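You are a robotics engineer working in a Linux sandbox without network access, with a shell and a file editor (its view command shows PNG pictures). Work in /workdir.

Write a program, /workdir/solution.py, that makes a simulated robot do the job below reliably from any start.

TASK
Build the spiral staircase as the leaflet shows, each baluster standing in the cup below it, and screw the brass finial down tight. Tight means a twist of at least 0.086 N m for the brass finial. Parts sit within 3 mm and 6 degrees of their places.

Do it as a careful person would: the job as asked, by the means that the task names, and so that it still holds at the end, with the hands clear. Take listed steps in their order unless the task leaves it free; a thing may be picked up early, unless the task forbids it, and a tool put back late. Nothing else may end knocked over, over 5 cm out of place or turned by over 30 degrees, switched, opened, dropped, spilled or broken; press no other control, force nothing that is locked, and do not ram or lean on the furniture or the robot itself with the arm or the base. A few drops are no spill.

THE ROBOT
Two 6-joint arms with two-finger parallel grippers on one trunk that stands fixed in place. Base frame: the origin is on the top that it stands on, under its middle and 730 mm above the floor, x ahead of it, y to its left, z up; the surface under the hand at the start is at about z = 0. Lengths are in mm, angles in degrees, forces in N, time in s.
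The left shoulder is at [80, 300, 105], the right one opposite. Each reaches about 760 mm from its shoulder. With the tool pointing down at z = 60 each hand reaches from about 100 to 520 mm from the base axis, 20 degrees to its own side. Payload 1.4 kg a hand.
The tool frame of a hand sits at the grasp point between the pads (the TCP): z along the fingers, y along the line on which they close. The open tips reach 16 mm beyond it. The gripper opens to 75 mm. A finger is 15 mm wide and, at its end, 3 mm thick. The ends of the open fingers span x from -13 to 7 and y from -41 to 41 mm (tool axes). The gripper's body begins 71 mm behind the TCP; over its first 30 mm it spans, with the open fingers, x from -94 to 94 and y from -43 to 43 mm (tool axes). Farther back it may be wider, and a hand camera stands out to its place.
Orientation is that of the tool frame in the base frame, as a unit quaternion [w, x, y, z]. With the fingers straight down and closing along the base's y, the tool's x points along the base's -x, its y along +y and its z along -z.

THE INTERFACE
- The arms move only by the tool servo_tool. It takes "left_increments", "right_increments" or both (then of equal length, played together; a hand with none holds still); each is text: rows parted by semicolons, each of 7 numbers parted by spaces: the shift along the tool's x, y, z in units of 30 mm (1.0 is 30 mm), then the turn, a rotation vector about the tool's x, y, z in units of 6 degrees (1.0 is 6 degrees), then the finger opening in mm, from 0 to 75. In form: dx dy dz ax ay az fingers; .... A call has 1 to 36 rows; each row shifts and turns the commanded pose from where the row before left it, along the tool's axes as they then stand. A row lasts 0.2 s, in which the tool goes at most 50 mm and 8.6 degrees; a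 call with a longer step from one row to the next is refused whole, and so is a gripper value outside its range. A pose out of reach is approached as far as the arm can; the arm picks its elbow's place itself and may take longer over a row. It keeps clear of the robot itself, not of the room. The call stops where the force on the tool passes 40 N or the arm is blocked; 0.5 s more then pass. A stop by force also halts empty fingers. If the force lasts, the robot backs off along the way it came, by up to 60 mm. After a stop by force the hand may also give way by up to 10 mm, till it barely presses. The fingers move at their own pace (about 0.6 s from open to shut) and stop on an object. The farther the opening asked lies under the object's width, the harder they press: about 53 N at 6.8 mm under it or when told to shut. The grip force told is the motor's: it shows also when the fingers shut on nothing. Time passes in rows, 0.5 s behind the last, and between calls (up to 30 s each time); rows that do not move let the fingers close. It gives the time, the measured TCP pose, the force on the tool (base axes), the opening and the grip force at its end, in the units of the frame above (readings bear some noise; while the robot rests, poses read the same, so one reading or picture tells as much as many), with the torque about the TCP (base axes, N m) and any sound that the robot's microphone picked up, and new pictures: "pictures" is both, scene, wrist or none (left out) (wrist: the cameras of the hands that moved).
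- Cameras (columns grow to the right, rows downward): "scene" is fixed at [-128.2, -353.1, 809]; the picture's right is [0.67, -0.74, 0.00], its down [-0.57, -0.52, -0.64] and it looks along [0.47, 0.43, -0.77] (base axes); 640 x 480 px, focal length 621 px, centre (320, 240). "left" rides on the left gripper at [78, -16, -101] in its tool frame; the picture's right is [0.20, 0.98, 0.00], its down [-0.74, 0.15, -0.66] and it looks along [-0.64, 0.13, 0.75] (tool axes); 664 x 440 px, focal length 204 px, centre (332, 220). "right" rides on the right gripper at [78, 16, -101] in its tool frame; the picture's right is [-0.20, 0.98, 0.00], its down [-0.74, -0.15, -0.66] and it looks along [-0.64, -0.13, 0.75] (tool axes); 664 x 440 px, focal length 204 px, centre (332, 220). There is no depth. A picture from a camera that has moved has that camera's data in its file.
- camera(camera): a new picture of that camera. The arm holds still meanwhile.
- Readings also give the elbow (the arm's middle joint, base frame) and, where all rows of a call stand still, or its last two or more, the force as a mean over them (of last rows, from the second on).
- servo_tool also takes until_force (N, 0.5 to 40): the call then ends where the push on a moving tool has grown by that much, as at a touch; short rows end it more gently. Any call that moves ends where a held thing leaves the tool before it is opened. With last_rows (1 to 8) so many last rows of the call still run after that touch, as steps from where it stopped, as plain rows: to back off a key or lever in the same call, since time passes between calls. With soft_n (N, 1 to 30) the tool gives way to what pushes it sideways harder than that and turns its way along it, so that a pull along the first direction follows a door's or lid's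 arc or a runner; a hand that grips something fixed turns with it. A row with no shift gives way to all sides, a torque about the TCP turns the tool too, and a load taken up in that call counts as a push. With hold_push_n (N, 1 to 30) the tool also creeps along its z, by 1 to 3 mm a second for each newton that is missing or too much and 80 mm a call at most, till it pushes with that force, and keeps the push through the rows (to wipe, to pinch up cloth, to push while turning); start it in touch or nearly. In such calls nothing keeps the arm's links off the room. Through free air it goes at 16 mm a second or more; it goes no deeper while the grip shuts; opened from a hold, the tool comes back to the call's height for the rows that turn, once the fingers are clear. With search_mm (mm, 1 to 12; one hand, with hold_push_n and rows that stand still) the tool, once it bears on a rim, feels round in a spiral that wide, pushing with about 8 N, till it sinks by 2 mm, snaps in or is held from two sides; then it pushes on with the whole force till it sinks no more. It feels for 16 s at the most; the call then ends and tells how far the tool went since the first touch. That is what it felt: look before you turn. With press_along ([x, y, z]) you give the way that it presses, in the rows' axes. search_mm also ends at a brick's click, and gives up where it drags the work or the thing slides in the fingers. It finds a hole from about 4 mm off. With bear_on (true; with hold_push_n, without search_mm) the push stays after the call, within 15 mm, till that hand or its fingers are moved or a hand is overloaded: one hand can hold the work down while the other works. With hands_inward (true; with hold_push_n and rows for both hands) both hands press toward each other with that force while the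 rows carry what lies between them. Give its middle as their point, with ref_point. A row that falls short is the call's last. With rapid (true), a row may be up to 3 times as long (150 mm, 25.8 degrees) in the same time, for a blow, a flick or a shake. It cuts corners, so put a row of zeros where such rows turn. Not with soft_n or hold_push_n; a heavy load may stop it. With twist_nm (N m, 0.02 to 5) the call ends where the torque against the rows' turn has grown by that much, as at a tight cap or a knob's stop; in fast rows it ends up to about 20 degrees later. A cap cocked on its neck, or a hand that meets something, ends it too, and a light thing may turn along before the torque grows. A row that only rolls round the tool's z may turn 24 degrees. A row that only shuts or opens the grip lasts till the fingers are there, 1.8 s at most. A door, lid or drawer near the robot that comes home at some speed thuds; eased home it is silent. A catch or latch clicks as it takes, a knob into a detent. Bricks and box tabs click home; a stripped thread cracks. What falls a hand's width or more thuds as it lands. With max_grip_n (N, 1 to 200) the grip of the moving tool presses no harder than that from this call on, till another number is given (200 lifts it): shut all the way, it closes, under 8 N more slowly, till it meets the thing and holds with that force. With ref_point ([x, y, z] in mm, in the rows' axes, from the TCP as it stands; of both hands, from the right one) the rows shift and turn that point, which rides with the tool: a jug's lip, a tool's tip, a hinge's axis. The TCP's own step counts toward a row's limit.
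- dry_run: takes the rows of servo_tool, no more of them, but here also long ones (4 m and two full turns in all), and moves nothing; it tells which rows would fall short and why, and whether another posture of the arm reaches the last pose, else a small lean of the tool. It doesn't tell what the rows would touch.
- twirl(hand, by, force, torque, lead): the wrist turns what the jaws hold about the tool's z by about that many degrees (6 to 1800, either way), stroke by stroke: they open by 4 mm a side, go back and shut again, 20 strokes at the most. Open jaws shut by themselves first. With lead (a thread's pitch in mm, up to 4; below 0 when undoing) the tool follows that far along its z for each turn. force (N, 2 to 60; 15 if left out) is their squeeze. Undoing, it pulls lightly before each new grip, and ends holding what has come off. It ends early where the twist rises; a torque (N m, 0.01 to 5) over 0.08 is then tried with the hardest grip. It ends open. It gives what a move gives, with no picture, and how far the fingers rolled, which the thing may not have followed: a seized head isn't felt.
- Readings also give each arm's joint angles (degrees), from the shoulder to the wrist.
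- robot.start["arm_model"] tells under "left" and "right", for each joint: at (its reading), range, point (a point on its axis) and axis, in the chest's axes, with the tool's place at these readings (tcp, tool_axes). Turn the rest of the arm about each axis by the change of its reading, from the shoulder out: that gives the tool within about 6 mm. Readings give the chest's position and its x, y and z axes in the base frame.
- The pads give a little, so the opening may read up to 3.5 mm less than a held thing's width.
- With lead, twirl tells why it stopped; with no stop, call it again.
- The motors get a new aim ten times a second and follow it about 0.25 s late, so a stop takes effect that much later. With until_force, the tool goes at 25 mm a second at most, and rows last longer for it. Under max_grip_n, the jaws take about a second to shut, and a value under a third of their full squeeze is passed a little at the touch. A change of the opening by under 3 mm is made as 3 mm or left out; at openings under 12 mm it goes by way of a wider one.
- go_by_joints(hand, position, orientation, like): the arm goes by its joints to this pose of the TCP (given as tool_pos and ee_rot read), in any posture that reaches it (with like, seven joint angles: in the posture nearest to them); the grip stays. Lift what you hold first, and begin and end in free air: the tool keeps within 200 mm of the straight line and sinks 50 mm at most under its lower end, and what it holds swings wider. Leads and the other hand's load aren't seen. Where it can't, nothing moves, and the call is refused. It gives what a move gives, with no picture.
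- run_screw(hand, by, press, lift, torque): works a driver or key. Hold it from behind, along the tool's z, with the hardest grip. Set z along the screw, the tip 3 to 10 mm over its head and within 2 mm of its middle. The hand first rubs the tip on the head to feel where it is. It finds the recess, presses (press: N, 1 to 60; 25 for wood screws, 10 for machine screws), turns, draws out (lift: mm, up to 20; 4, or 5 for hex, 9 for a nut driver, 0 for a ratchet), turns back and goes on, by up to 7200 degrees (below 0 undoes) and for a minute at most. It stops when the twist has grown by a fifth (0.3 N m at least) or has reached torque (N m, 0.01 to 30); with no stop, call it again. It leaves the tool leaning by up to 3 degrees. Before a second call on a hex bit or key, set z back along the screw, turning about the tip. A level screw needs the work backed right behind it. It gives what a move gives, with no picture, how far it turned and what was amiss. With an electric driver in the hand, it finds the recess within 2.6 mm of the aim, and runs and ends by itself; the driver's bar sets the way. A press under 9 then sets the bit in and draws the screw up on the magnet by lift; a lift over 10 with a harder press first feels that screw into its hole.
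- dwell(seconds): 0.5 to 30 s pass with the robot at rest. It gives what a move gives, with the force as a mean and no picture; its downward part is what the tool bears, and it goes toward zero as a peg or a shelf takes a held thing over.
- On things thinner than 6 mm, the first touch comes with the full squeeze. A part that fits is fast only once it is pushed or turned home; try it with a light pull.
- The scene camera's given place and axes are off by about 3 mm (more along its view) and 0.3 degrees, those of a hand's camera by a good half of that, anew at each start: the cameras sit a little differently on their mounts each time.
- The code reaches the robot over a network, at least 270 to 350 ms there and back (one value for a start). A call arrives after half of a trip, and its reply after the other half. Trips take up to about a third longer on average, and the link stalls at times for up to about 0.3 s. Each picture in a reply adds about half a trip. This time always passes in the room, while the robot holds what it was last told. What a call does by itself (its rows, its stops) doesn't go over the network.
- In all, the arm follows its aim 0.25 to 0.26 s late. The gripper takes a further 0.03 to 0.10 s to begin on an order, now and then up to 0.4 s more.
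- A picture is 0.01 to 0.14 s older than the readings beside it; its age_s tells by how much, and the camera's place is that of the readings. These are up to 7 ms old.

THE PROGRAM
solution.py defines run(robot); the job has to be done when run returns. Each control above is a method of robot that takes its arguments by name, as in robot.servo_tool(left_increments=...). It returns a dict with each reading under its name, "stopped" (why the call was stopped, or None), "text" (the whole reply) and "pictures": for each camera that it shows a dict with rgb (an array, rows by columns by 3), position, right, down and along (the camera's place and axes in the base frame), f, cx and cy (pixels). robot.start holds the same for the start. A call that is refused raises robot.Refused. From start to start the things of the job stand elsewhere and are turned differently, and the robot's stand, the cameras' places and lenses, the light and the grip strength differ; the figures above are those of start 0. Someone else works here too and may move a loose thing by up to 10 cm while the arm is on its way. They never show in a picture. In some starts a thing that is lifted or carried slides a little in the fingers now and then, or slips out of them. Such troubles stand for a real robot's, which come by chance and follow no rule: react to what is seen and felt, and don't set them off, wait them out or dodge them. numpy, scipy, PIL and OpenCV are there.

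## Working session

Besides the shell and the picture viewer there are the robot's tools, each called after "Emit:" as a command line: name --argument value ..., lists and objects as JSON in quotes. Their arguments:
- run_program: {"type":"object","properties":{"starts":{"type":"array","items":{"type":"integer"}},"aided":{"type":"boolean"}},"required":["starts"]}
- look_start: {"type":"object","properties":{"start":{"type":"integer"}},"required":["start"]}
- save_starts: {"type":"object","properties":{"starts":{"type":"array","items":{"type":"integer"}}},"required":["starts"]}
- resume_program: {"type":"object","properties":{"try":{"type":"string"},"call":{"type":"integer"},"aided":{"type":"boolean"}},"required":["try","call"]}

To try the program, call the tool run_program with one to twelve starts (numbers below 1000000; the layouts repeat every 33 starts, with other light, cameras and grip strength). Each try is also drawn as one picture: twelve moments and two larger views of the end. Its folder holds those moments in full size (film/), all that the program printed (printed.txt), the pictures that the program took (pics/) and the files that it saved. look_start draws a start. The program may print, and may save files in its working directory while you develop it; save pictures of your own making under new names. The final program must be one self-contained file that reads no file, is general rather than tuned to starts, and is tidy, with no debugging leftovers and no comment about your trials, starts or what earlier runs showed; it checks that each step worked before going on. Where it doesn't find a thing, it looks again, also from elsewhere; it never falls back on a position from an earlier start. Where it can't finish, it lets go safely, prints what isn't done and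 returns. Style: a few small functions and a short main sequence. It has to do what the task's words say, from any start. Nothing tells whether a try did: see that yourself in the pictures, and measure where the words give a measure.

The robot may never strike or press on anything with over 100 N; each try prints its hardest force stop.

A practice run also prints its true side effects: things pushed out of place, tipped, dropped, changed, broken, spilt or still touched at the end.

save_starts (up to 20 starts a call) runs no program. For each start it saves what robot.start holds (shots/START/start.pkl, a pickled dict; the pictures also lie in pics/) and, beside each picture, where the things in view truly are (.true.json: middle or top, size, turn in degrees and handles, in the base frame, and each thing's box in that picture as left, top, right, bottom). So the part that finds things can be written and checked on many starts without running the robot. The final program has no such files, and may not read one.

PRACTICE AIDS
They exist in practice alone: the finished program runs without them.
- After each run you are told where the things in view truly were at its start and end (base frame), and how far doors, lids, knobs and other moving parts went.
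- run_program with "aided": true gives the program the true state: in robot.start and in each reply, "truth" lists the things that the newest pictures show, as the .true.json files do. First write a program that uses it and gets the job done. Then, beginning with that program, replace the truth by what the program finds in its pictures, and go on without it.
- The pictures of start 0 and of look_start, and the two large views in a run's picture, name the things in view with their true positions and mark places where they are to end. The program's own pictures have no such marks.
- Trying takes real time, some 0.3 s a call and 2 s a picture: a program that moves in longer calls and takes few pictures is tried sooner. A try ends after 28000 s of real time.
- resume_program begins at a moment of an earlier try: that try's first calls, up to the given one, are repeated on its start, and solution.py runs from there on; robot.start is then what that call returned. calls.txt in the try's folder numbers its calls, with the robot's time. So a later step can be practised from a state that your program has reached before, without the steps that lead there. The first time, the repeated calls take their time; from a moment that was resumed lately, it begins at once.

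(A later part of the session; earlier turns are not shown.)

View /workdir/tmp/m0.png

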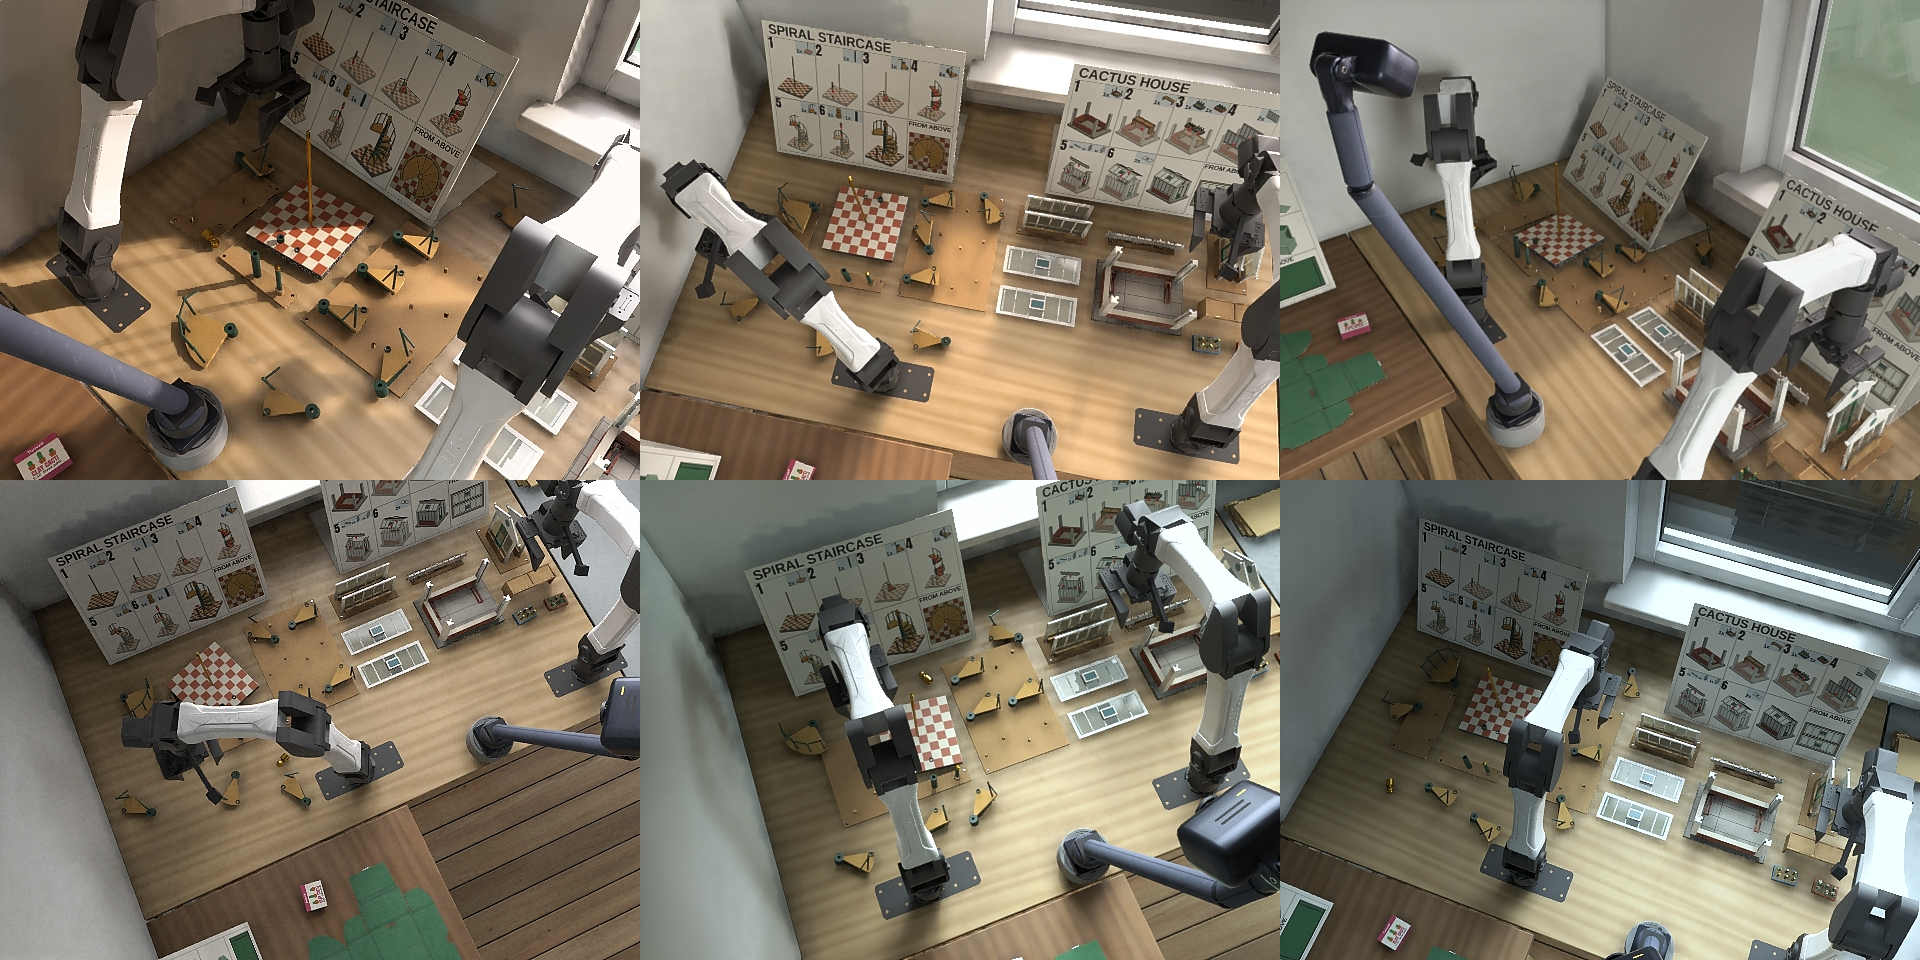

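View /workdir/tmp/m6.png

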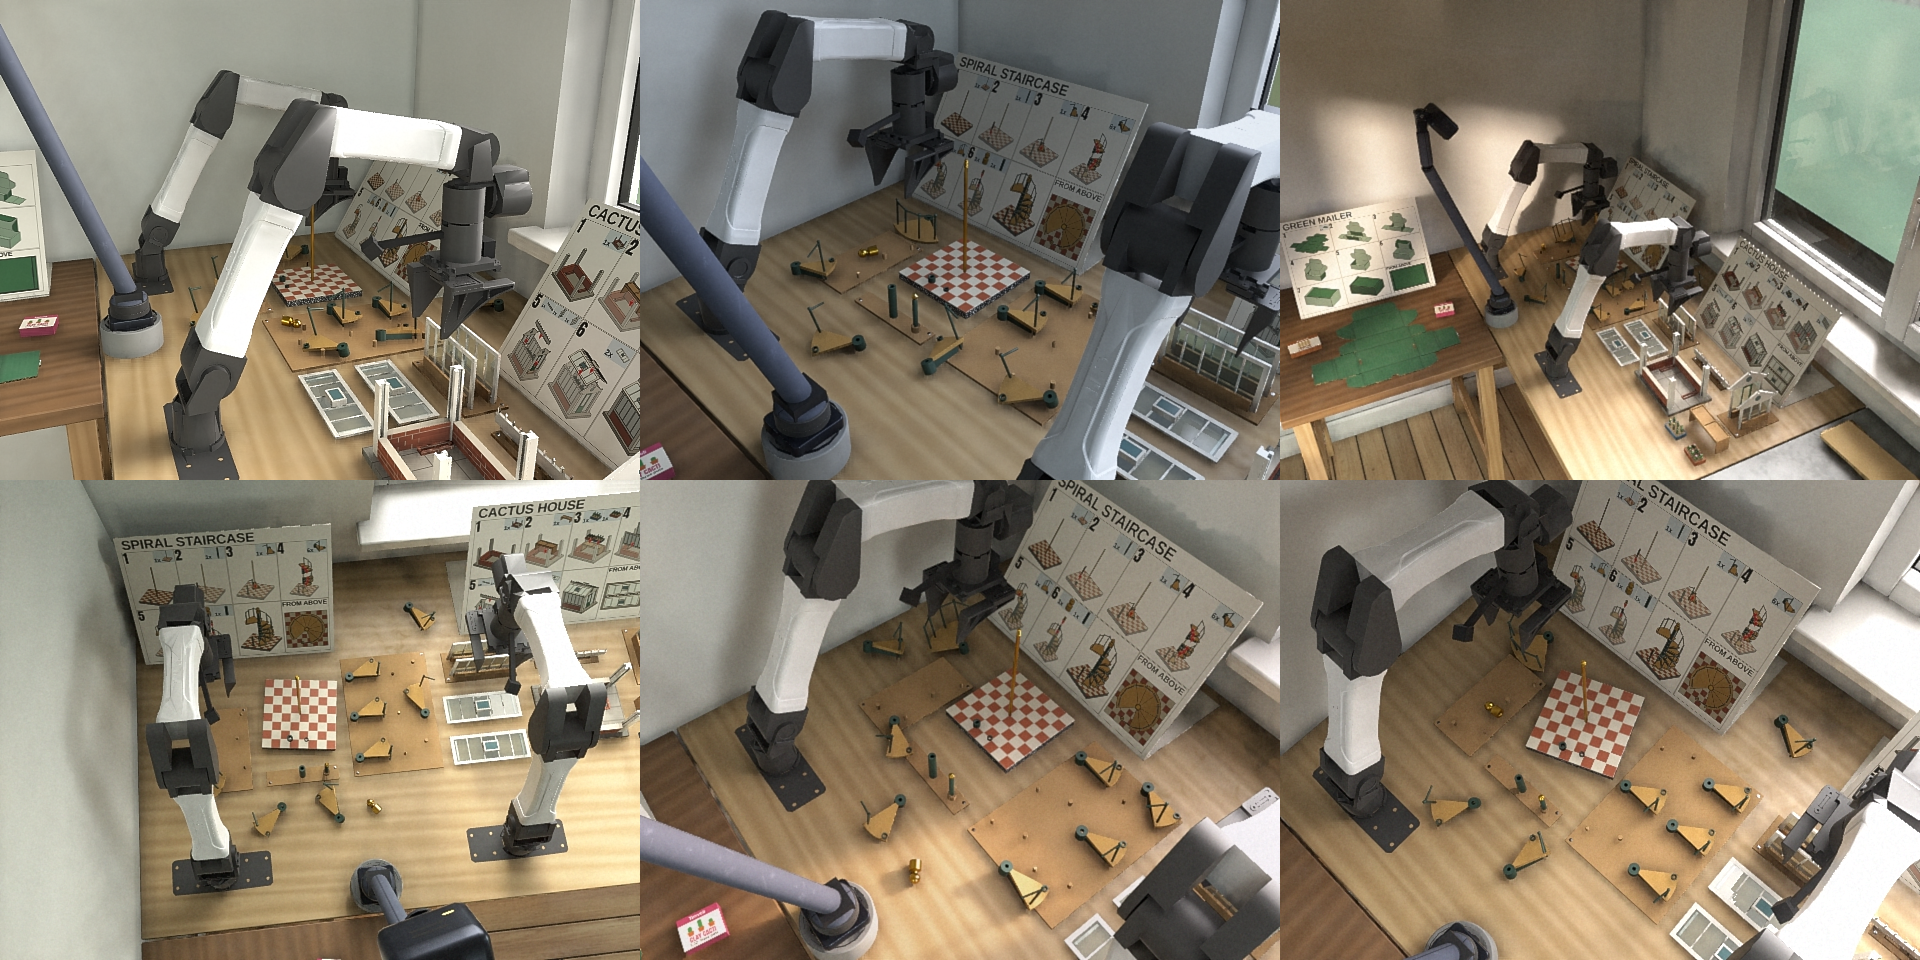

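```bash
cd /workdir; python3 -c "
import json,pickle
import numpy as np
for s in range(33):
    T={}
    for c in ['scene','left','right']:
        for t in json.load(open(f'shots/{s}/pics/000_{c}.true.json'))['things']:
            T[(t['name'],tuple(t['centre']))]=t
    d=pickle.load(open(f'shots/{s}/start.pkl','rb'))
    L=[t for t in T.values()]
    f=lambda t:'(%d,%d,%d|%d,%d)'%(*t['centre'],t['yaw'],t['tilt'])
    print(s,'L',np.round(d['left_tool_pos']).astype(int),'R',np.round(d['right_tool_pos']).astype(int),'B',*[f(t) for t in L if 'tiled' in t['name']],'sl',*[f(t) for t in L if 'sleeve' in t['name']],'nw',*[f(t) for t in L if 'newel' in t['name']],'fin',*[f(t) for t in L if 'finial' in t['name']],'land',*[f(t) for t in L if 'landing' in t['name']])
    print('     ',*[f(t) for t in L if 'tread' in t['name']])
"
```

```text
0 L [398 294 116] R [ 398 -294  122] B (373,125,109|-83,0) sl (242,120,33|-90,0) nw (242,70,39|-90,0) fin (240,227,12|-90,115) land (109,94,33|107,11)
      (270,-32,42|-90,0) (245,-138,38|-1,18) (362,-32,42|-90,0) (110,-76,35|100,17) (454,-32,42|-90,0) (606,-128,35|47,17) (419,306,36|-98,23)
1 L [188 628 100] R [ 398 -295  123] B (376,416,109|90,0) sl (242,420,33|-90,0) nw (242,370,39|-90,0) fin (236,627,11|82,111) land (369,568,42|90,0)
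      (270,268,42|-90,0) (144,606,35|114,17) (365,283,40|8,17) (142,222,35|80,17) (454,268,42|-90,0) (460,154,42|-161,0) (111,435,35|-160,17)
2 L [184 626 115] R [ 398 -295  124] B (359,420,109|-83,0) sl (242,420,33|-90,0) nw (242,370,39|-90,0) fin (203,581,9|21,93) land (397,666,33|122,11)
      (222,257,38|-122,12) (97,486,35|105,17) (362,268,42|-90,0) (324,153,40|-90,17) (454,268,42|-90,0) (603,175,35|31,17) (181,683,35|-69,17)
3 L [185 624 119] R [ 306 -295  124] B (386,533,109|-70,0) sl (242,520,33|-90,0) nw (242,470,39|-90,0) fin (151,454,9|-165,93) land (415,705,34|-172,7)
      (270,368,42|-90,0) (73,457,35|2,17) (134,578,35|131,17) (275,257,42|-84,0) (454,376,40|22,17) (454,271,42|-90,0) (182,796,35|30,17)
4 L [398 294 116] R [ 397 -295  123] B (354,216,109|-97,0) sl (242,220,33|-90,0) nw (242,170,39|-90,0) fin (482,155,9|27,93) land (429,437,35|106,6)
      (170,255,35|-81,17) (171,152,35|-61,17) (362,68,42|-90,0) (362,-29,42|-90,0) (454,68,42|-90,0) (515,-44,37|36,18) (156,414,35|-133,17)
5 L [397 294 119] R [ 306 -295  126] B (400,507,109|-88,0) sl (242,520,33|-90,0) nw (242,470,39|-90,0) fin (133,670,9|-153,93) land (451,679,33|16,11)
      (127,424,35|-124,17) (210,266,37|-166,18) (362,368,42|-90,0) (362,271,42|-90,0) (318,727,37|103,18) (575,228,35|-178,17) (164,551,35|-112,17)
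6 L [397 295 107] R [ 398 -295  122] B (366,136,109|-89,0) sl nw fin (271,-34,14|-43,93) land (369,325,36|132,11)
      (134,27,35|140,17) (293,-140,40|115,17) (362,-32,42|-90,0) (429,-126,40|-11,17) (454,-32,42|-90,0) (635,-66,35|119,17) (209,182,37|164,18)
7 L [398 295 114] R [ 398 -294  122] B (396,115,109|-91,0) sl (242,120,33|-90,0) nw (242,70,39|-90,0) fin (322,278,14|153,93) land (438,273,33|155,11)
      (225,12,36|-1,24) (136,125,35|115,17) (362,-32,42|-90,0) (240,-137,38|95,22) (454,-32,42|-90,0) (463,-123,40|41,17) (224,306,40|-74,5)
8 L [398 294 114] R [ 398 -295  122] B (390,130,109|-77,0) sl (242,120,33|-90,0) nw (242,70,39|-90,0) fin (266,313,14|67,98) land (369,348,34|67,15)
      (134,39,35|-44,17) (270,-129,42|-90,0) (362,-32,42|-90,0) (388,-152,42|-4,0) (448,-34,40|-177,17) (600,-146,35|5,17) (129,194,35|58,17)
9 L [398 294 116] R [ 397 -295  123] B (376,112,109|-98,0) sl (242,120,33|-90,0) nw (242,70,39|-90,0) fin (161,-18,9|116,93) land (235,326,39|-179,5)
      (270,-32,42|-90,0) (171,71,35|7,17) (362,-32,42|-90,0) (376,-147,42|2,0) (454,-32,42|-90,0) (585,-184,35|-156,17) (153,190,35|116,17)
10 L [398 295 115] R [ 399 -294  122] B (413,134,109|-88,0) sl (242,120,33|-90,0) nw (242,70,39|-90,0) fin (124,1,9|-127,93) land (441,346,33|59,11)
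      (142,95,35|-177,17) (236,-108,38|-97,12) (234,208,38|-132,12) (362,-129,42|-90,0) (454,-32,42|-90,0) (478,-136,42|-126,0) (338,403,35|-52,17)
11 L [397 294 115] R [ 398 -295  123] B (398,123,109|-69,0) sl (242,120,33|-90,0) nw (242,70,39|-90,0) fin (309,257,14|95,93) land (437,294,33|130,11)
      (168,41,35|-21,17) (270,-129,42|-90,0) (362,-32,42|-90,0) (362,-129,42|-90,0) (614,-154,35|-126,17) (454,-129,42|-90,0) (143,173,35|131,17)
12 L [398 294 115] R [ 398 -294  122] B (407,122,109|-175,0) sl (242,120,33|-90,0) nw (242,70,39|-90,0) fin (138,-29,9|-141,93) land (447,280,33|-82,12)
      (147,116,35|60,17) (270,-129,42|-90,0) (166,-141,35|-74,17) (586,-109,35|20,17) (454,-32,42|-90,0) (454,-129,42|-90,0) (212,265,35|-118,17)
13 L [398 294 115] R [ 398 -295  122] B (379,104,109|-93,0) sl (242,120,33|-90,0) nw (242,70,39|-90,0) fin (136,111,9|104,93) land (438,272,35|44,6)
      (255,-114,41|-7,4) (167,-17,35|-118,17) (362,-32,42|-90,0) (362,-129,42|-90,0) (454,-32,42|-90,0) (450,-135,40|166,17) (200,296,37|-176,18)
14 L [398 294 114] R [ 398 -295  122] B (389,121,109|-90,0) sl (242,120,33|-90,0) nw (242,70,39|-90,0) fin (188,-19,9|-161,93) land (280,277,38|111,11)
      (270,-32,42|-90,0) (270,-129,42|-90,0) (99,-85,35|3,17) (362,-129,42|-90,0) (379,-36,40|157,17) (469,-140,41|29,17) (169,199,35|-30,17)
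15 L [397 294 114] R [ 398 -295  122] B (412,124,109|-93,0) sl (242,120,33|-90,0) nw (242,70,39|-90,0) fin (291,225,12|-93,115) land (415,336,36|-69,13)
      (268,-13,39|23,19) (270,-129,42|-90,0) (163,-20,35|-98,17) (362,-129,42|-90,0) (454,-32,42|-90,0) (454,-129,42|-90,0) (155,194,35|-113,17)
16 L [398 295 114] R [ 398 -294  122] B (393,116,109|-82,0) sl (242,120,33|-90,0) nw (242,70,39|-90,0) fin (195,218,9|48,93) land (369,293,37|-105,10)
      (270,-32,42|-90,0) (209,-138,37|-5,16) (362,-32,42|-90,0) (473,-153,42|28,2) (106,112,35|130,17) (444,-36,40|98,19) (229,328,36|-125,9)
17 L [397 294 115] R [ 398 -295  122] B (366,165,109|-89,0) sl (242,170,33|-90,0) nw (242,120,39|-90,0) fin (149,190,9|113,93) land (437,410,33|-47,11)
      (204,18,37|-171,18) (270,-79,42|-90,0) (362,18,42|-90,0) (362,-79,42|-90,0) (454,18,42|-90,0) (454,-79,42|-90,0)
18 L [398 295 115] R [ 398 -295  122] B (402,122,109|-3,0) sl (242,120,33|-90,0) nw (242,70,39|-90,0) fin (295,59,9|-36,93) land (235,254,38|-93,15)
      (270,-32,42|-90,0) (270,-129,42|-90,0) (157,100,35|-50,17) (367,-27,40|17,17) (98,-20,35|74,17) (500,-102,37|17,19) (282,375,35|93,17)
19 L [398 294 108] R [ 398 -295  122] B (408,125,109|-81,0) sl (242,120,33|-90,0) nw (242,70,39|-90,0) fin (237,27,10|110,104) land (428,283,35|176,11)
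      (146,104,35|-74,17) (260,-135,40|98,18) (348,-20,40|-21,17) (362,-129,42|-90,0) (454,-32,42|-90,0) (483,-140,39|72,14) (253,353,35|-177,17)
20 L [397 294 115] R [ 398 -295  122] B (389,128,109|-93,0) sl (242,120,33|-90,0) nw (242,70,39|-90,0) fin (165,260,9|5,93) land (448,294,34|-48,14)
      (214,21,37|5,17) (262,-101,41|-7,9) (109,181,35|42,17) (364,-146,40|-88,17) (454,-32,42|-90,0) (484,-141,39|50,14) (278,338,37|-114,16)
21 L [397 294 116] R [ 398 -295  123] B (393,122,109|-103,0) sl (242,120,33|-90,0) nw (242,70,39|-90,0) fin (168,189,9|124,93) land (416,283,36|-83,15)
      (270,-32,42|-90,0) (287,-140,42|-179,0) (597,-146,35|158,17) (134,-123,35|97,17) (149,70,35|165,17) (399,-136,42|156,0)
22 L [398 294 114] R [ 398 -295  122] B (360,107,109|-84,0) sl (242,120,33|-90,0) nw (242,70,39|-90,0) fin (167,10,9|92,93) land (453,258,33|86,11)
      (127,111,35|-5,17) (170,-100,35|15,17) (362,-32,42|-90,0) (362,-129,42|-90,0) (454,-32,42|-90,0) (454,-129,42|-90,0) (345,261,40|79,17)
23 L [395 294 117] R [ 398 -294  122] B (405,135,109|173,0) sl (242,120,33|-90,0) nw (242,70,39|-90,0) fin (166,167,9|14,93) land (424,339,33|-120,11)
      (270,-32,42|-90,0) (270,-129,42|-90,0) (362,-32,42|-90,0) (590,-83,35|-1,17) (157,-38,35|-115,17) (425,-139,40|-110,17) (221,384,35|100,17)
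24 L [398 294 116] R [ 397 -295  123] B (354,100,109|-89,0) sl (242,120,33|-90,0) nw (242,70,39|-90,0) fin (141,162,9|82,93) land (445,333,33|-87,11)
      (259,-46,40|175,17) (82,-100,35|49,17) (362,-32,42|-90,0) (144,83,35|-58,17) (454,-32,42|-90,0) (454,-129,42|-90,0) (227,336,37|50,18)
25 L [398 300 116] R [ 397 -294  123] B (357,325,109|180,0) sl nw (242,270,39|-90,0) fin (340,76,14|-4,93) land (456,517,33|-121,11)
      (155,149,35|-163,17) (270,71,42|-90,0) (362,168,42|-90,0) (149,386,35|-162,17) (454,168,42|-90,0) (530,18,35|101,17) (294,582,35|164,17)
26 L [398 294 116] R [ 398 -294  123] B (304,113,109|-167,0) sl (192,120,33|-90,0) nw (192,70,39|-90,0) fin (221,364,9|67,93) land (66,143,33|88,11)
      (220,-32,42|-90,0) (153,-132,36|105,17) (102,5,35|130,17) (303,-116,42|-99,0) (404,-32,42|-90,0) (424,-140,41|13,17) (399,297,35|-104,17)
27 L [398 300 114] R [ 398 -295  122] B (360,329,109|-83,0) sl (242,320,33|-90,0) nw (242,270,39|-90,0) fin (134,216,9|82,93) land (445,524,33|112,11)
      (270,168,42|-90,0) (154,135,35|10,17) (362,168,42|-90,0) (300,63,42|142,0) (454,168,42|-90,0) (454,71,42|-90,0) (124,470,35|98,17)
28 L [398 294 116] R [ 399 -295  121] B (418,139,109|86,0) sl (242,120,33|-90,0) nw (242,70,39|-90,0) fin (282,225,12|-105,115) land (349,347,35|168,6)
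      (156,-23,35|169,17) (176,-120,35|-74,17) (119,86,35|145,17) (306,-130,40|90,17) (297,-15,42|-123,0) (559,-114,35|-13,17) (224,284,36|-85,9)
29 L [398 295 105] R [ 397 -295  122] B (376,129,109|-89,0) sl (242,120,33|-90,0) nw (242,70,39|-90,0) fin (339,-57,14|154,93) land (440,280,33|162,11)
      (270,-32,42|-90,0) (136,-48,35|-32,17) (152,152,35|-130,17) (362,-129,42|-90,0) (457,-24,40|-165,17) (485,-150,41|49,2) (254,293,42|-169,0)
30 L [398 297 112] R [ 398 -295  122] B (348,243,109|-87,0) sl (242,220,33|-90,0) nw fin (184,290,9|-71,93) land (312,416,38|68,11)
      (296,72,41|106,3) (270,-29,42|-90,0) (120,194,35|6,17) (362,-29,42|-90,0) (454,68,42|-90,0) (551,-86,35|92,17) (152,413,35|-26,17)
31 L [398 294 119] R [ 398 -294  122] B (392,116,109|-101,0) sl (242,120,33|-90,0) nw (242,70,39|-90,0) fin (345,-77,14|163,93) land (447,308,33|100,11)
      (318,301,40|-51,17) (153,110,35|-112,17) (110,29,35|-6,17) (153,-112,35|-82,17) (454,-32,42|-90,0) (602,-111,35|28,17) (193,292,37|174,18)
32 L [388 220 131] R [ 398 -295  125] B (398,315,109|-94,0) sl (242,320,33|-90,0) nw (242,270,39|-90,0) fin (360,460,14|142,93) land (435,545,33|-82,11)
      (256,160,39|156,18) (146,63,35|105,17) (147,188,35|-39,17) (362,71,42|-90,0) (454,168,42|-90,0) (543,0,35|-172,17) (151,441,35|-78,17)
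```

Emit:
look_start --start 1

```text
time_s: 0.0
left_tool_pos: [187.9, 628.5, 99.8]
left_ee_rot: [0.005, -0.009, 1.0, 0.011]
left_contact_force: [-0.7, 0.2, -0.8]
left_ft_torque: [0.01, 0.0, -0.03]
left_opening: 74.9
left_gripper_force: 0.1
left_joint angles: [-62.4, 20.8, 0.0, 85.6, 72.3, 90.1, -61.4]
left_elbow: [112.8, 401.1, 352.1]
right_tool_pos: [398.1, -294.6, 123.4]
right_ee_rot: [-0.008, 0.003, 1.0, 0.004]
right_contact_force: [-0.1, 1.0, -0.7]
right_ft_torque: [0.02, 0.04, 0.01]
right_opening: 74.9
right_gripper_force: 0.0
right_joint angles: [0.5, 25.7, 0.0, 73.5, 81.7, 89.4, 0.9]
right_elbow: [194.1, -298.9, 343.1]
chest position: [-0.0, -0.1, 104.9]
chest axes: [[1.0, 0.0, 0.0], [0.0, 1.0, 0.0], [0.0, 0.0, 1.0]]
pictures: runs/003_start1/pics/000_scene.png, runs/003_start1/pics/000_right.png, runs/003_start1/pics/000_left.png
```

```bash
cd /workdir; python3 -c "
from PIL import Image
a=Image.open('shots/1/pics/000_scene.png').crop((110,10,340,190)).resize((1380,1080),Image.LANCZOS); a.save('tmp/a.png')
"; ls runs runs/*
```

```text
runs:
003_start1

runs/003_start1:
pics
```

View /workdir/tmp/a.png

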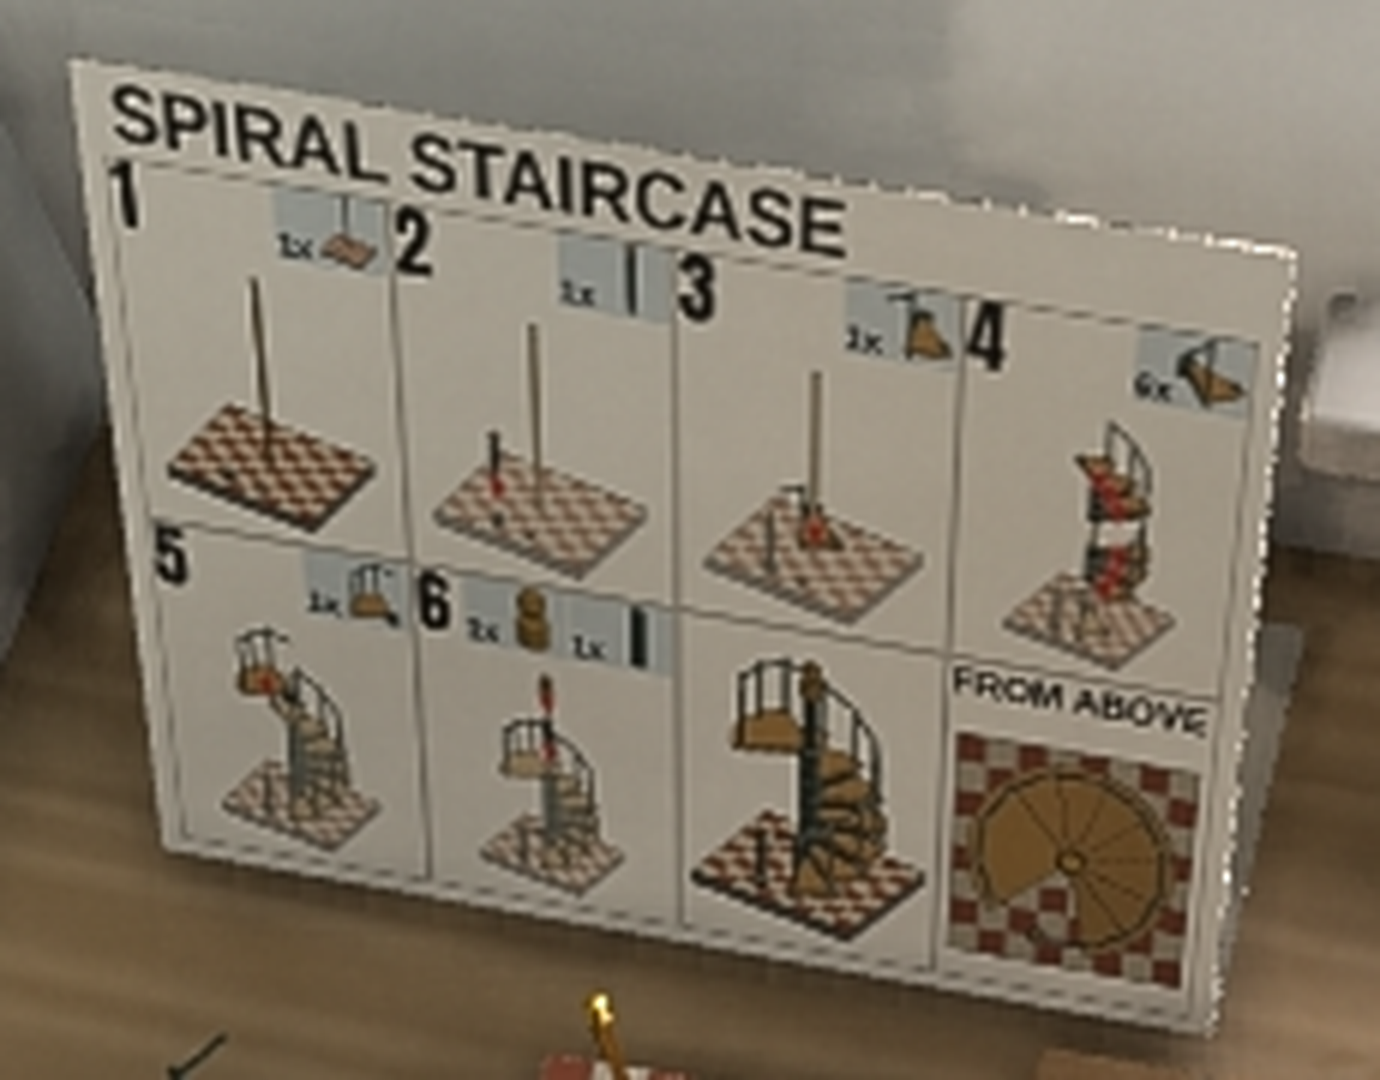

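View /workdir/runs/003_start1/pics/000_scene.png

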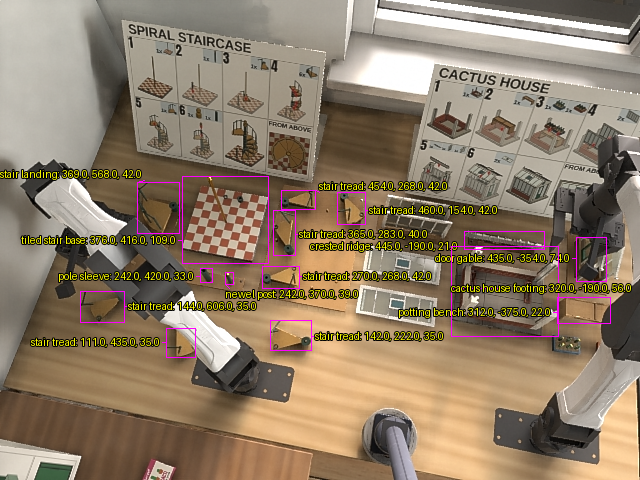

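```bash
cd /workdir
cat > explib.py <<'EOF'
import numpy as np, pickle, time
from scipy.spatial.transform import Rotation as Rot
from PIL import Image
def Rq(q): return Rot.from_quat([q[1],q[2],q[3],q[0]]).as_matrix()
def qR(R):
    q=Rot.from_matrix(R).as_quat(); return [float(q[3]),float(q[0]),float(q[1]),float(q[2])]
def rv(v): return Rot.from_rotvec(np.radians(v)).as_matrix()
DOWN=np.diag([-1.,1,-1])
LOG=[]
class H:
    def __init__(s,robot,name):
        s.r=robot; s.n=name; s.last=robot.start; s.p,s.R=s.meas(); s.g=75
    def meas(s): return np.array(s.last[s.n+'_tool_pos']),Rq(s.last[s.n+'_ee_rot'])
    def rows(s,p,R,step=30,ang=6):
        w=Rot.from_matrix(s.R.T@R).as_rotvec(); d=np.array(p)-s.p
        n=int(max(1,np.ceil(np.linalg.norm(d)/step),np.ceil(np.degrees(np.linalg.norm(w))/ang)))
        out=[]
        for i in range(n):
            out.append([*(s.R.T@d/n/30),*(np.degrees(w)/n/6),s.g])
            s.R=s.R@Rot.from_rotvec(w/n).as_matrix()
        s.p=np.array(p,float)
        return out
    def send(s,rows,tag='',**k):
        for i in range(0,len(rows),36):
            kk=dict(k)
            if i+36<len(rows): kk.pop('pictures',None)
            s.last=s.r.servo_tool(**{s.n+'_increments':';'.join(' '.join('%.5f'%x for x in r) for r in rows[i:i+36])},**kk)
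        s.show(tag)
    def show(s,tag):
        p,R=s.meas()
        print(tag,s.n,'t',s.last['time_s'],'cmd',s.p.round(1),'err',(p-s.p).round(1),np.degrees(Rot.from_matrix(R@s.R.T).as_rotvec()).round(1),'F',s.last[s.n+'_contact_force'],'q',s.last[s.n+'_joint angles'],'o',s.last[s.n+'_opening'],s.last['stopped'])
        LOG.append((tag,s.n,s.p.copy(),s.R.copy(),s.last))
    def go(s,p,R,tag='',step=30,ang=6,**k):
        s.send(s.rows(p,R,step,ang)+[[0]*6+[s.g]]*2,tag,**k)
def dump(): pickle.dump(LOG,open('log.pkl','wb'))
def tool(yaw,pitch=0,roll=0):
    "yaw: heading of fingers' lean; pitch>0 leans the fingers away from the camera side (outward)"
    return rv([0,0,yaw])@rv([0,-pitch,0])@DOWN@rv([0,0,roll])
EOF
cat > exp1.py <<'EOF'
def run(robot):
    L=H(robot,'left'); Rr=H(robot,'right')
    print(robot.start.get('truth'))
    for i in range(3): L.send([[0]*6+[75]]*2,'zero')
    print(L.last['text'])
    L.go([340,294,220],tool(0),'up')
    L.go([330,230,260],tool(-20),'a',pictures='both')
    print(L.last['text']); print(L.last.keys())
    # tread at 136,125 lying
    L.go([200,150,150],tool(-50),'b',pictures='wrist')
    L.go([170,125,110],tool(-50),'c',pictures='wrist')
    L.go([170,125,110],tool(-120),'d',pictures='wrist')
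    L.go([170,125,110],tool(0),'e',pictures='wrist')
    L.go([250,125,130],tool(0),'f',pictures='wrist')
    L.go([280,125,130],tool(0,25),'g',pictures='wrist')
    L.go([280,125,200],tool(0,25),'h',pictures='wrist')
    L.go([300,30,150],tool(-40,10),'i',pictures='wrist')
    L.go([350,0,110],tool(-40,10),'j',pictures='wrist')
    Rr.go([330,-250,220],tool(0),'r0')
    Rr.go([350,-130,160],tool(80,40),'r1',pictures='both')
    dump()
EOF
cat explib.py exp1.py > solution.py
```

```text
(no output)
```

Emit:
run_program --starts '[7]' --aided true

```text
start 7: the program ran to its end; ended at 37 s after 16 calls; force stops 0; side effects: none; picture: runs/004_start7/film.png
truly, at the start (base frame, mm): tiled stair base middle [396.0, 115.0, 109.0], turned -91.0 degrees; stair tread middle [225.0, 12.0, 36.0], turned -1.0 degrees; stair tread middle [136.0, 125.0, 35.0], turned 115.0 degrees; stair tread middle [362.0, -32.0, 42.0], turned -90.0 degrees; stair tread middle [240.0, -137.0, 38.0], turned 95.0 degrees; stair tread middle [454.0, -32.0, 42.0], turned -90.0 degrees; stair tread middle [463.0, -123.0, 40.0], turned 41.0 degrees; stair tread middle [224.0, 306.0, 40.0], turned -74.0 degrees; stair landing middle [438.0, 273.0, 33.0], turned 155.0 degrees; pole sleeve middle [242.0, 120.0, 33.0], turned -90.0 degrees; newel post middle [242.0, 70.0, 39.0], turned -90.0 degrees; brass finial middle [322.0, 278.0, 14.0], turned 153.0 degrees; glazed side panel middle [433.0, -294.0, 45.0], turned -90.0 degrees; glazed side panel middle [471.0, -294.0, 45.0], turned -90.0 degrees; glazed roof panel middle [352.0, -282.0, 9.0], turned -90.0 degrees; glazed roof panel middle [260.0, -282.0, 9.0], turned -90.0 degrees
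truly, at the end (base frame, mm): tiled stair base middle [398.0, 112.0, 109.0], turned -92.0 degrees; stair tread middle [225.0, 12.0, 36.0], turned -1.0 degrees; stair tread middle [136.0, 125.0, 35.0], turned 115.0 degrees; stair tread middle [362.0, -32.0, 42.0], turned -90.0 degrees; stair tread middle [240.0, -137.0, 38.0], turned 95.0 degrees; stair tread middle [454.0, -32.0, 42.0], turned -90.0 degrees; stair tread middle [463.0, -123.0, 40.0], turned 41.0 degrees; stair tread middle [224.0, 306.0, 40.0], turned -74.0 degrees; stair landing middle [438.0, 273.0, 33.0], turned 155.0 degrees; pole sleeve middle [242.0, 120.0, 33.0], turned -91.0 degrees; newel post middle [242.0, 70.0, 39.0], turned -90.0 degrees; brass finial middle [322.0, 278.0, 14.0], turned 153.0 degrees; glazed side panel middle [433.0, -294.0, 45.0], turned -90.0 degrees; staircase leaflet middle [627.0, 191.0, 133.0], turned -89.0 degrees; glazed roof panel middle [352.0, -282.0, 9.0], turned -90.0 degrees; glazed side panel middle [471.0, -294.0, 45.0], turned -90.0 degrees
, 0.8]
right_elbow: [194.9, -299.1, 343.1]
left joints allow a turn about the tool's z of: [120.0, -120.0]
chest position: [-0.1, -0.1, 105.1]
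chest axes: [[1.0, 0.0, 0.0], [0.0, 1.0, 0.0], [0.0, 0.0, 1.0]]
dict_keys(['stopped', 'text', 'time_s', 'left_tool_pos', 'left_ee_rot', 'left_contact_force', 'left_ft_torque', 'left_opening', 'left_gripper_force', 'left_joint angles', 'left_elbow', 'left hand out of reach, approached as far as the arm can', 'right_tool_pos', 'right_ee_rot', 'right_contact_force', 'right_ft_torque', 'right_opening', 'right_gripper_force', 'right_joint angles', 'right_elbow', "left joints allow a turn about the tool's z of", 'chest position', 'chest axes', 'truth', 'pictures'])
b left t 8.9 cmd [200. 150. 150.] err [ 91.5  18.3 -86.4] [-3.8 -3.7 20.8] F [5.1, 3.0, 2.4] q [29.3, 5.2, 0.0, 112.7, 57.0, 89.5, 0.1] o 75.0 None
c left t 10.4 cmd [170. 125. 110.] err [ 97.8  35.7 -64.6] [-1.5 -1.2 19.1] F [-3.2, -0.3, -3.1] q [33.3, 5.9, 0.0, 116.5, 55.7, 89.7, 2.5] o 75.0 stopped in row 3 (left hand): the arm was blocked (forearm on something outside); the commanded pose is now the measured one
d left t 14.1 cmd [170. 125. 110.] err [108.5  33.  -59.4] [-2.9 -2.3 20.3] F [4.0, -2.1, 0.6] q [41.3, 1.1, 0.0, 120.5, 54.7, 90.1, -58.4] o 75.0 None
e left t 19.5 cmd [170. 125. 110.] err [108.5  33.4 -59.9] [-2.3 -2.8 18.2] F [3.2, -1.6, 0.9] q [26.0, 3.2, 0.0, 118.3, 54.9, 89.7, 44.2] o 75.0 None
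f left t 21.4 cmd [250. 125. 130.] err [102.2  60.1 -54.4] [-3.  -3.9 19.5] F [-4.8, 0.0, -1.7] q [16.2, 13.1, 0.0, 100.9, 61.2, 89.0, 35.7] o 75.0 None
g left t 23.8 cmd [280. 125. 130.] err [100.4  70.7 -56.2] [-2.9 -1.7 18.9] F [4.6, -1.2, 0.9] q [20.5, 2.3, 0.0, 114.8, 40.2, 104.1, 37.2] o 75.0 None
h left t 25.7 cmd [280. 125. 200.] err [ 96.4  73.3 -61.7] [-3.  -2.1 18.9] F [0.2, 1.6, -3.1] q [20.3, -0.4, 0.0, 102.9, 54.5, 104.0, 37.1] o 75.0 None
i left t 28.7 cmd [300.  30. 150.] err [134.4 104.2 -33.2] [-1.2 -5.6 20.8] F [-4.3, 8.8, 1.2] q [24.6, 26.3, 0.0, 73.3, 65.1, 93.0, 4.9] o 74.4 None
j left t 30.6 cmd [350.   0. 110.] err [136.7  99.8 -36.2] [-3.4 -4.1 19.6] F [-9.5, 3.2, -1.9] q [24.8, 42.7, 0.0, 56.9, 65.2, 90.3, 4.4] o 75.0 None
r0 right t 32.2 cmd [ 330. -250.  220.] err [ 40.  -26.5 -62. ] [0.7 1.1 0.3] F [1.1, -0.6, -0.3] q [3.5, 20.2, 0.0, 73.3, 87.5, 89.3, 3.2] o 75.0 None
r1 right t 36.4 cmd [ 350. -130.  160.] err [ 39.2 -28.2 -54.1] [-0.5  0.6 -1.4] F [2.0, -1.2, 2.9] q [12.7, 6.9, 0.0, 104.7, 50.3, 54.3, -59.9] o 75.0 None
```

```bash
cd /workdir; ls runs/004_start7 runs/004_start7/*/ | head -80 | tr '\n' ' '; cut -c1-420 runs/004_start7/printed.txt | head -52; cut -c1-200 runs/004_start7/calls.txt | head -8
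```

```text
runs/004_start7: calls.txt film film.png log.pkl pics printed.txt solution.py  runs/004_start7/film/: 00_0s.png 01_6s.png 02_6s.png 03_14s.png 04_19s.png 05_19s.png 06_26s.png 07_26s.png 08_32s.png 09_36s.png 10_36s.png 11_37s.png  runs/004_start7/pics/: 000_left.json 000_left.png 000_right.json 000_right.png 000_scene.json 000_scene.png 005_left.json 005_left.png 005_scene.json 005_scene.png 006_left.json 006_left.png 007_left.json 007_left.png 008_left.json 008_left.png 010_left.json 010_left.png 012_left.json 012_left.png 013_left.json 013_left.png 014_left.json 014_left.png 016_left.json 016_left.png 017_left.json 017_left.png 020_right.json 020_right.png 020_scene.json 020_scene.png [{'name': 'tiled stair base', 'centre': [396.0, 115.0, 109.0], 'size': [156.0, 156.0, 218.0], 'yaw': -91.0, 'tilt': 0, 'foot_top_z': [0.0, 218.0]}, {'name': 'stair tread', 'centre': [225.0, 12.0, 36.0], 'size': [77.0, 65.0, 73.0], 'yaw': -1.0, 'tilt': 24, 'foot_top_z': [-13.0, 84.0]}, {'name': 'stair tread', 'centre': [136.0, 125.0, 35.0], 'size': [77.0, 65.0, 73.0], 'yaw': 115.0, 'tilt': 17, 'foot_top_z': [-11.0, 80
zero left t 1.1 cmd [397.8 294.9 114. ] err [ 0.1 -0.3  0. ] [0. 0. 0.] F [-0.1, 0.2, 0.5] q [0.6, 25.2, 0.0, 76.4, 79.0, 89.4, 0.7] o 75.0 None
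zero left t 2.3 cmd [397.8 294.9 114. ] err [ 0.1 -0.3  0. ] [0. 0. 0.] F [-0.3, -0.6, -0.2] q [0.6, 25.2, 0.0, 76.4, 79.0, 89.4, 0.7] o 75.0 None
zero left t 3.5 cmd [397.8 294.9 114. ] err [ 0.1 -0.3  0. ] [0. 0. 0.] F [-0.5, 0.7, 0.2] q [0.6, 25.2, 0.0, 76.4, 79.0, 89.4, 0.7] o 75.0 None
time_s: 3.5
left_tool_pos: [397.9, 294.6, 114.0]
left_ee_rot: [-0.005, -0.001, 1.0, -0.004]
left_contact_force: [-0.5, 0.7, 0.2]
left_mean force: [0.28, 0.11, -0.07]
left_ft_torque: [0.02, -0.02, 0.0]
left_opening: 75.0
left_gripper_force: 0.1
left_joint angles: [0.6, 25.2, 0.0, 76.4, 79.0, 89.4, 0.7]
left_elbow: [191.9, 299.0, 344.0]
right_tool_pos: [398.0, -294.2, 121.7]
right_ee_rot: [-0.01, 0.003, 1.0, 0.006]
right_contact_force: [-0.3, 0.7, 0.0]
right_mean force: [0.4, -0.05, -0.08]
right_ft_torque: [0.0, 0.03, 0.02]
right_opening: 75.0
right_gripper_force: 0.0
right_joint angles: [0.5, 25.9, 0.0, 73.7, 81.6, 89.3, 0.8]
right_elbow: [194.9, -299.1, 343.1]
left joints allow a turn about the tool's z of: [120.0, -120.0]
chest position: [-0.1, -0.1, 105.1]
chest axes: [[1.0, 0.0, 0.0], [0.0, 1.0, 0.0], [0.0, 0.0, 1.0]]
up left t 4.9 cmd [340. 294. 220.] err [ 28.5   0.2 -61.5] [-0.5  0.8  0. ] F [-0.9, 0.9, -2.6] q [0.7, 19.3, 0.0, 74.4, 87.1, 89.5, 0.7] o 75.0 None
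a left t 6.0 cmd [330. 230. 260.] err [  37.7   60.9 -101.2] [-0.3  1.  19.4] F [0.0, -0.6, -2.0] q [1.3, 19.3, 0.0, 74.3, 87.3, 89.5, 0.7] o 75.0 None
time_s: 6.0
left_tool_pos: [367.7, 290.9, 158.8]
left_ee_rot: [-0.008, 0.005, 1.0, -0.004]
left_contact_force: [0.0, -0.6, -2.0]
left_ft_torque: [-0.05, -0.03, -0.01]
left_opening: 75.0
left_gripper_force: 0.2
left_joint angles: [1.3, 19.3, 0.0, 74.3, 87.3, 89.5, 0.7]
left_elbow: [167.2, 298.0, 354.1]
left hand out of reach, approached as far as the arm can: row 1 (row 1: joint 4 at its end (1 is at the shoulder); short by 15.0 mm and 4.0 degrees)
right_tool_pos: [398.0, -294.2, 121.7]
right_ee_rot: [-0.01, 0.003, 1.0, 0.006]
right_contact_force: [0.0, 0.2, 1.0]
right_ft_torque: [0.02, -0.02, 0.06]
right_opening: 75.0
right_gripper_force: 0.1
right_joint angles: [0.5, 25.9, 0.0, 73.7, 81.6, 89.3, 0.8]
right_elbow: [194.9, -299.1, 343.1]
left joints allow a turn about the tool's z of: [120.0, -120.0]
chest position: [-0.1, -0.1, 105.1]
chest axes: [[1.0, 0.0, 0.0], [0.0, 1.0, 0.0], [0.0, 0.0, 1.0]]
dict_keys(['stopped', 'text', 'time_s', 'left_tool_pos', 'left_ee_rot', 'left_contact_force', 'left_ft_torque', 'left_opening', 'left_gripper_force', 'left_joint angles', 'left_elbow', 'left hand out of reach, approached as far as the arm can', 'right_tool_pos', 'right_ee_rot', 'right_contact_force', 'right_ft_torque', 'right_opening', 'right_gripper_force', 'right_joint angles', 'right_elbow', "left joints allow a t
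b left t 8.9 cmd [200. 150. 150.] err [ 91.5  18.3 -86.4] [-3.8 -3.7 20.8] F [5.1, 3.0, 2.4] q [29.3, 5.2, 0.0, 112.7, 57.0, 89.5, 0.1] o 75.0 None
c left t 10.4 cmd [170. 125. 110.] err [ 97.8  35.7 -64.6] [-1.5 -1.2 19.1] F [-3.2, -0.3, -3.1] q [33.3, 5.9, 0.0, 116.5, 55.7, 89.7, 2.5] o 75.0 stopped in row 3 (left hand): the arm was blocked (forearm on something outside); the commanded pose is now the measured one
1 1.1 s servo_tool
2 2.3 s servo_tool
3 3.5 s servo_tool
4 4.9 s servo_tool
5 6.0 s servo_tool
6 8.9 s servo_tool
7 10.4 s servo_tool
8 14.1 s servo_tool
```

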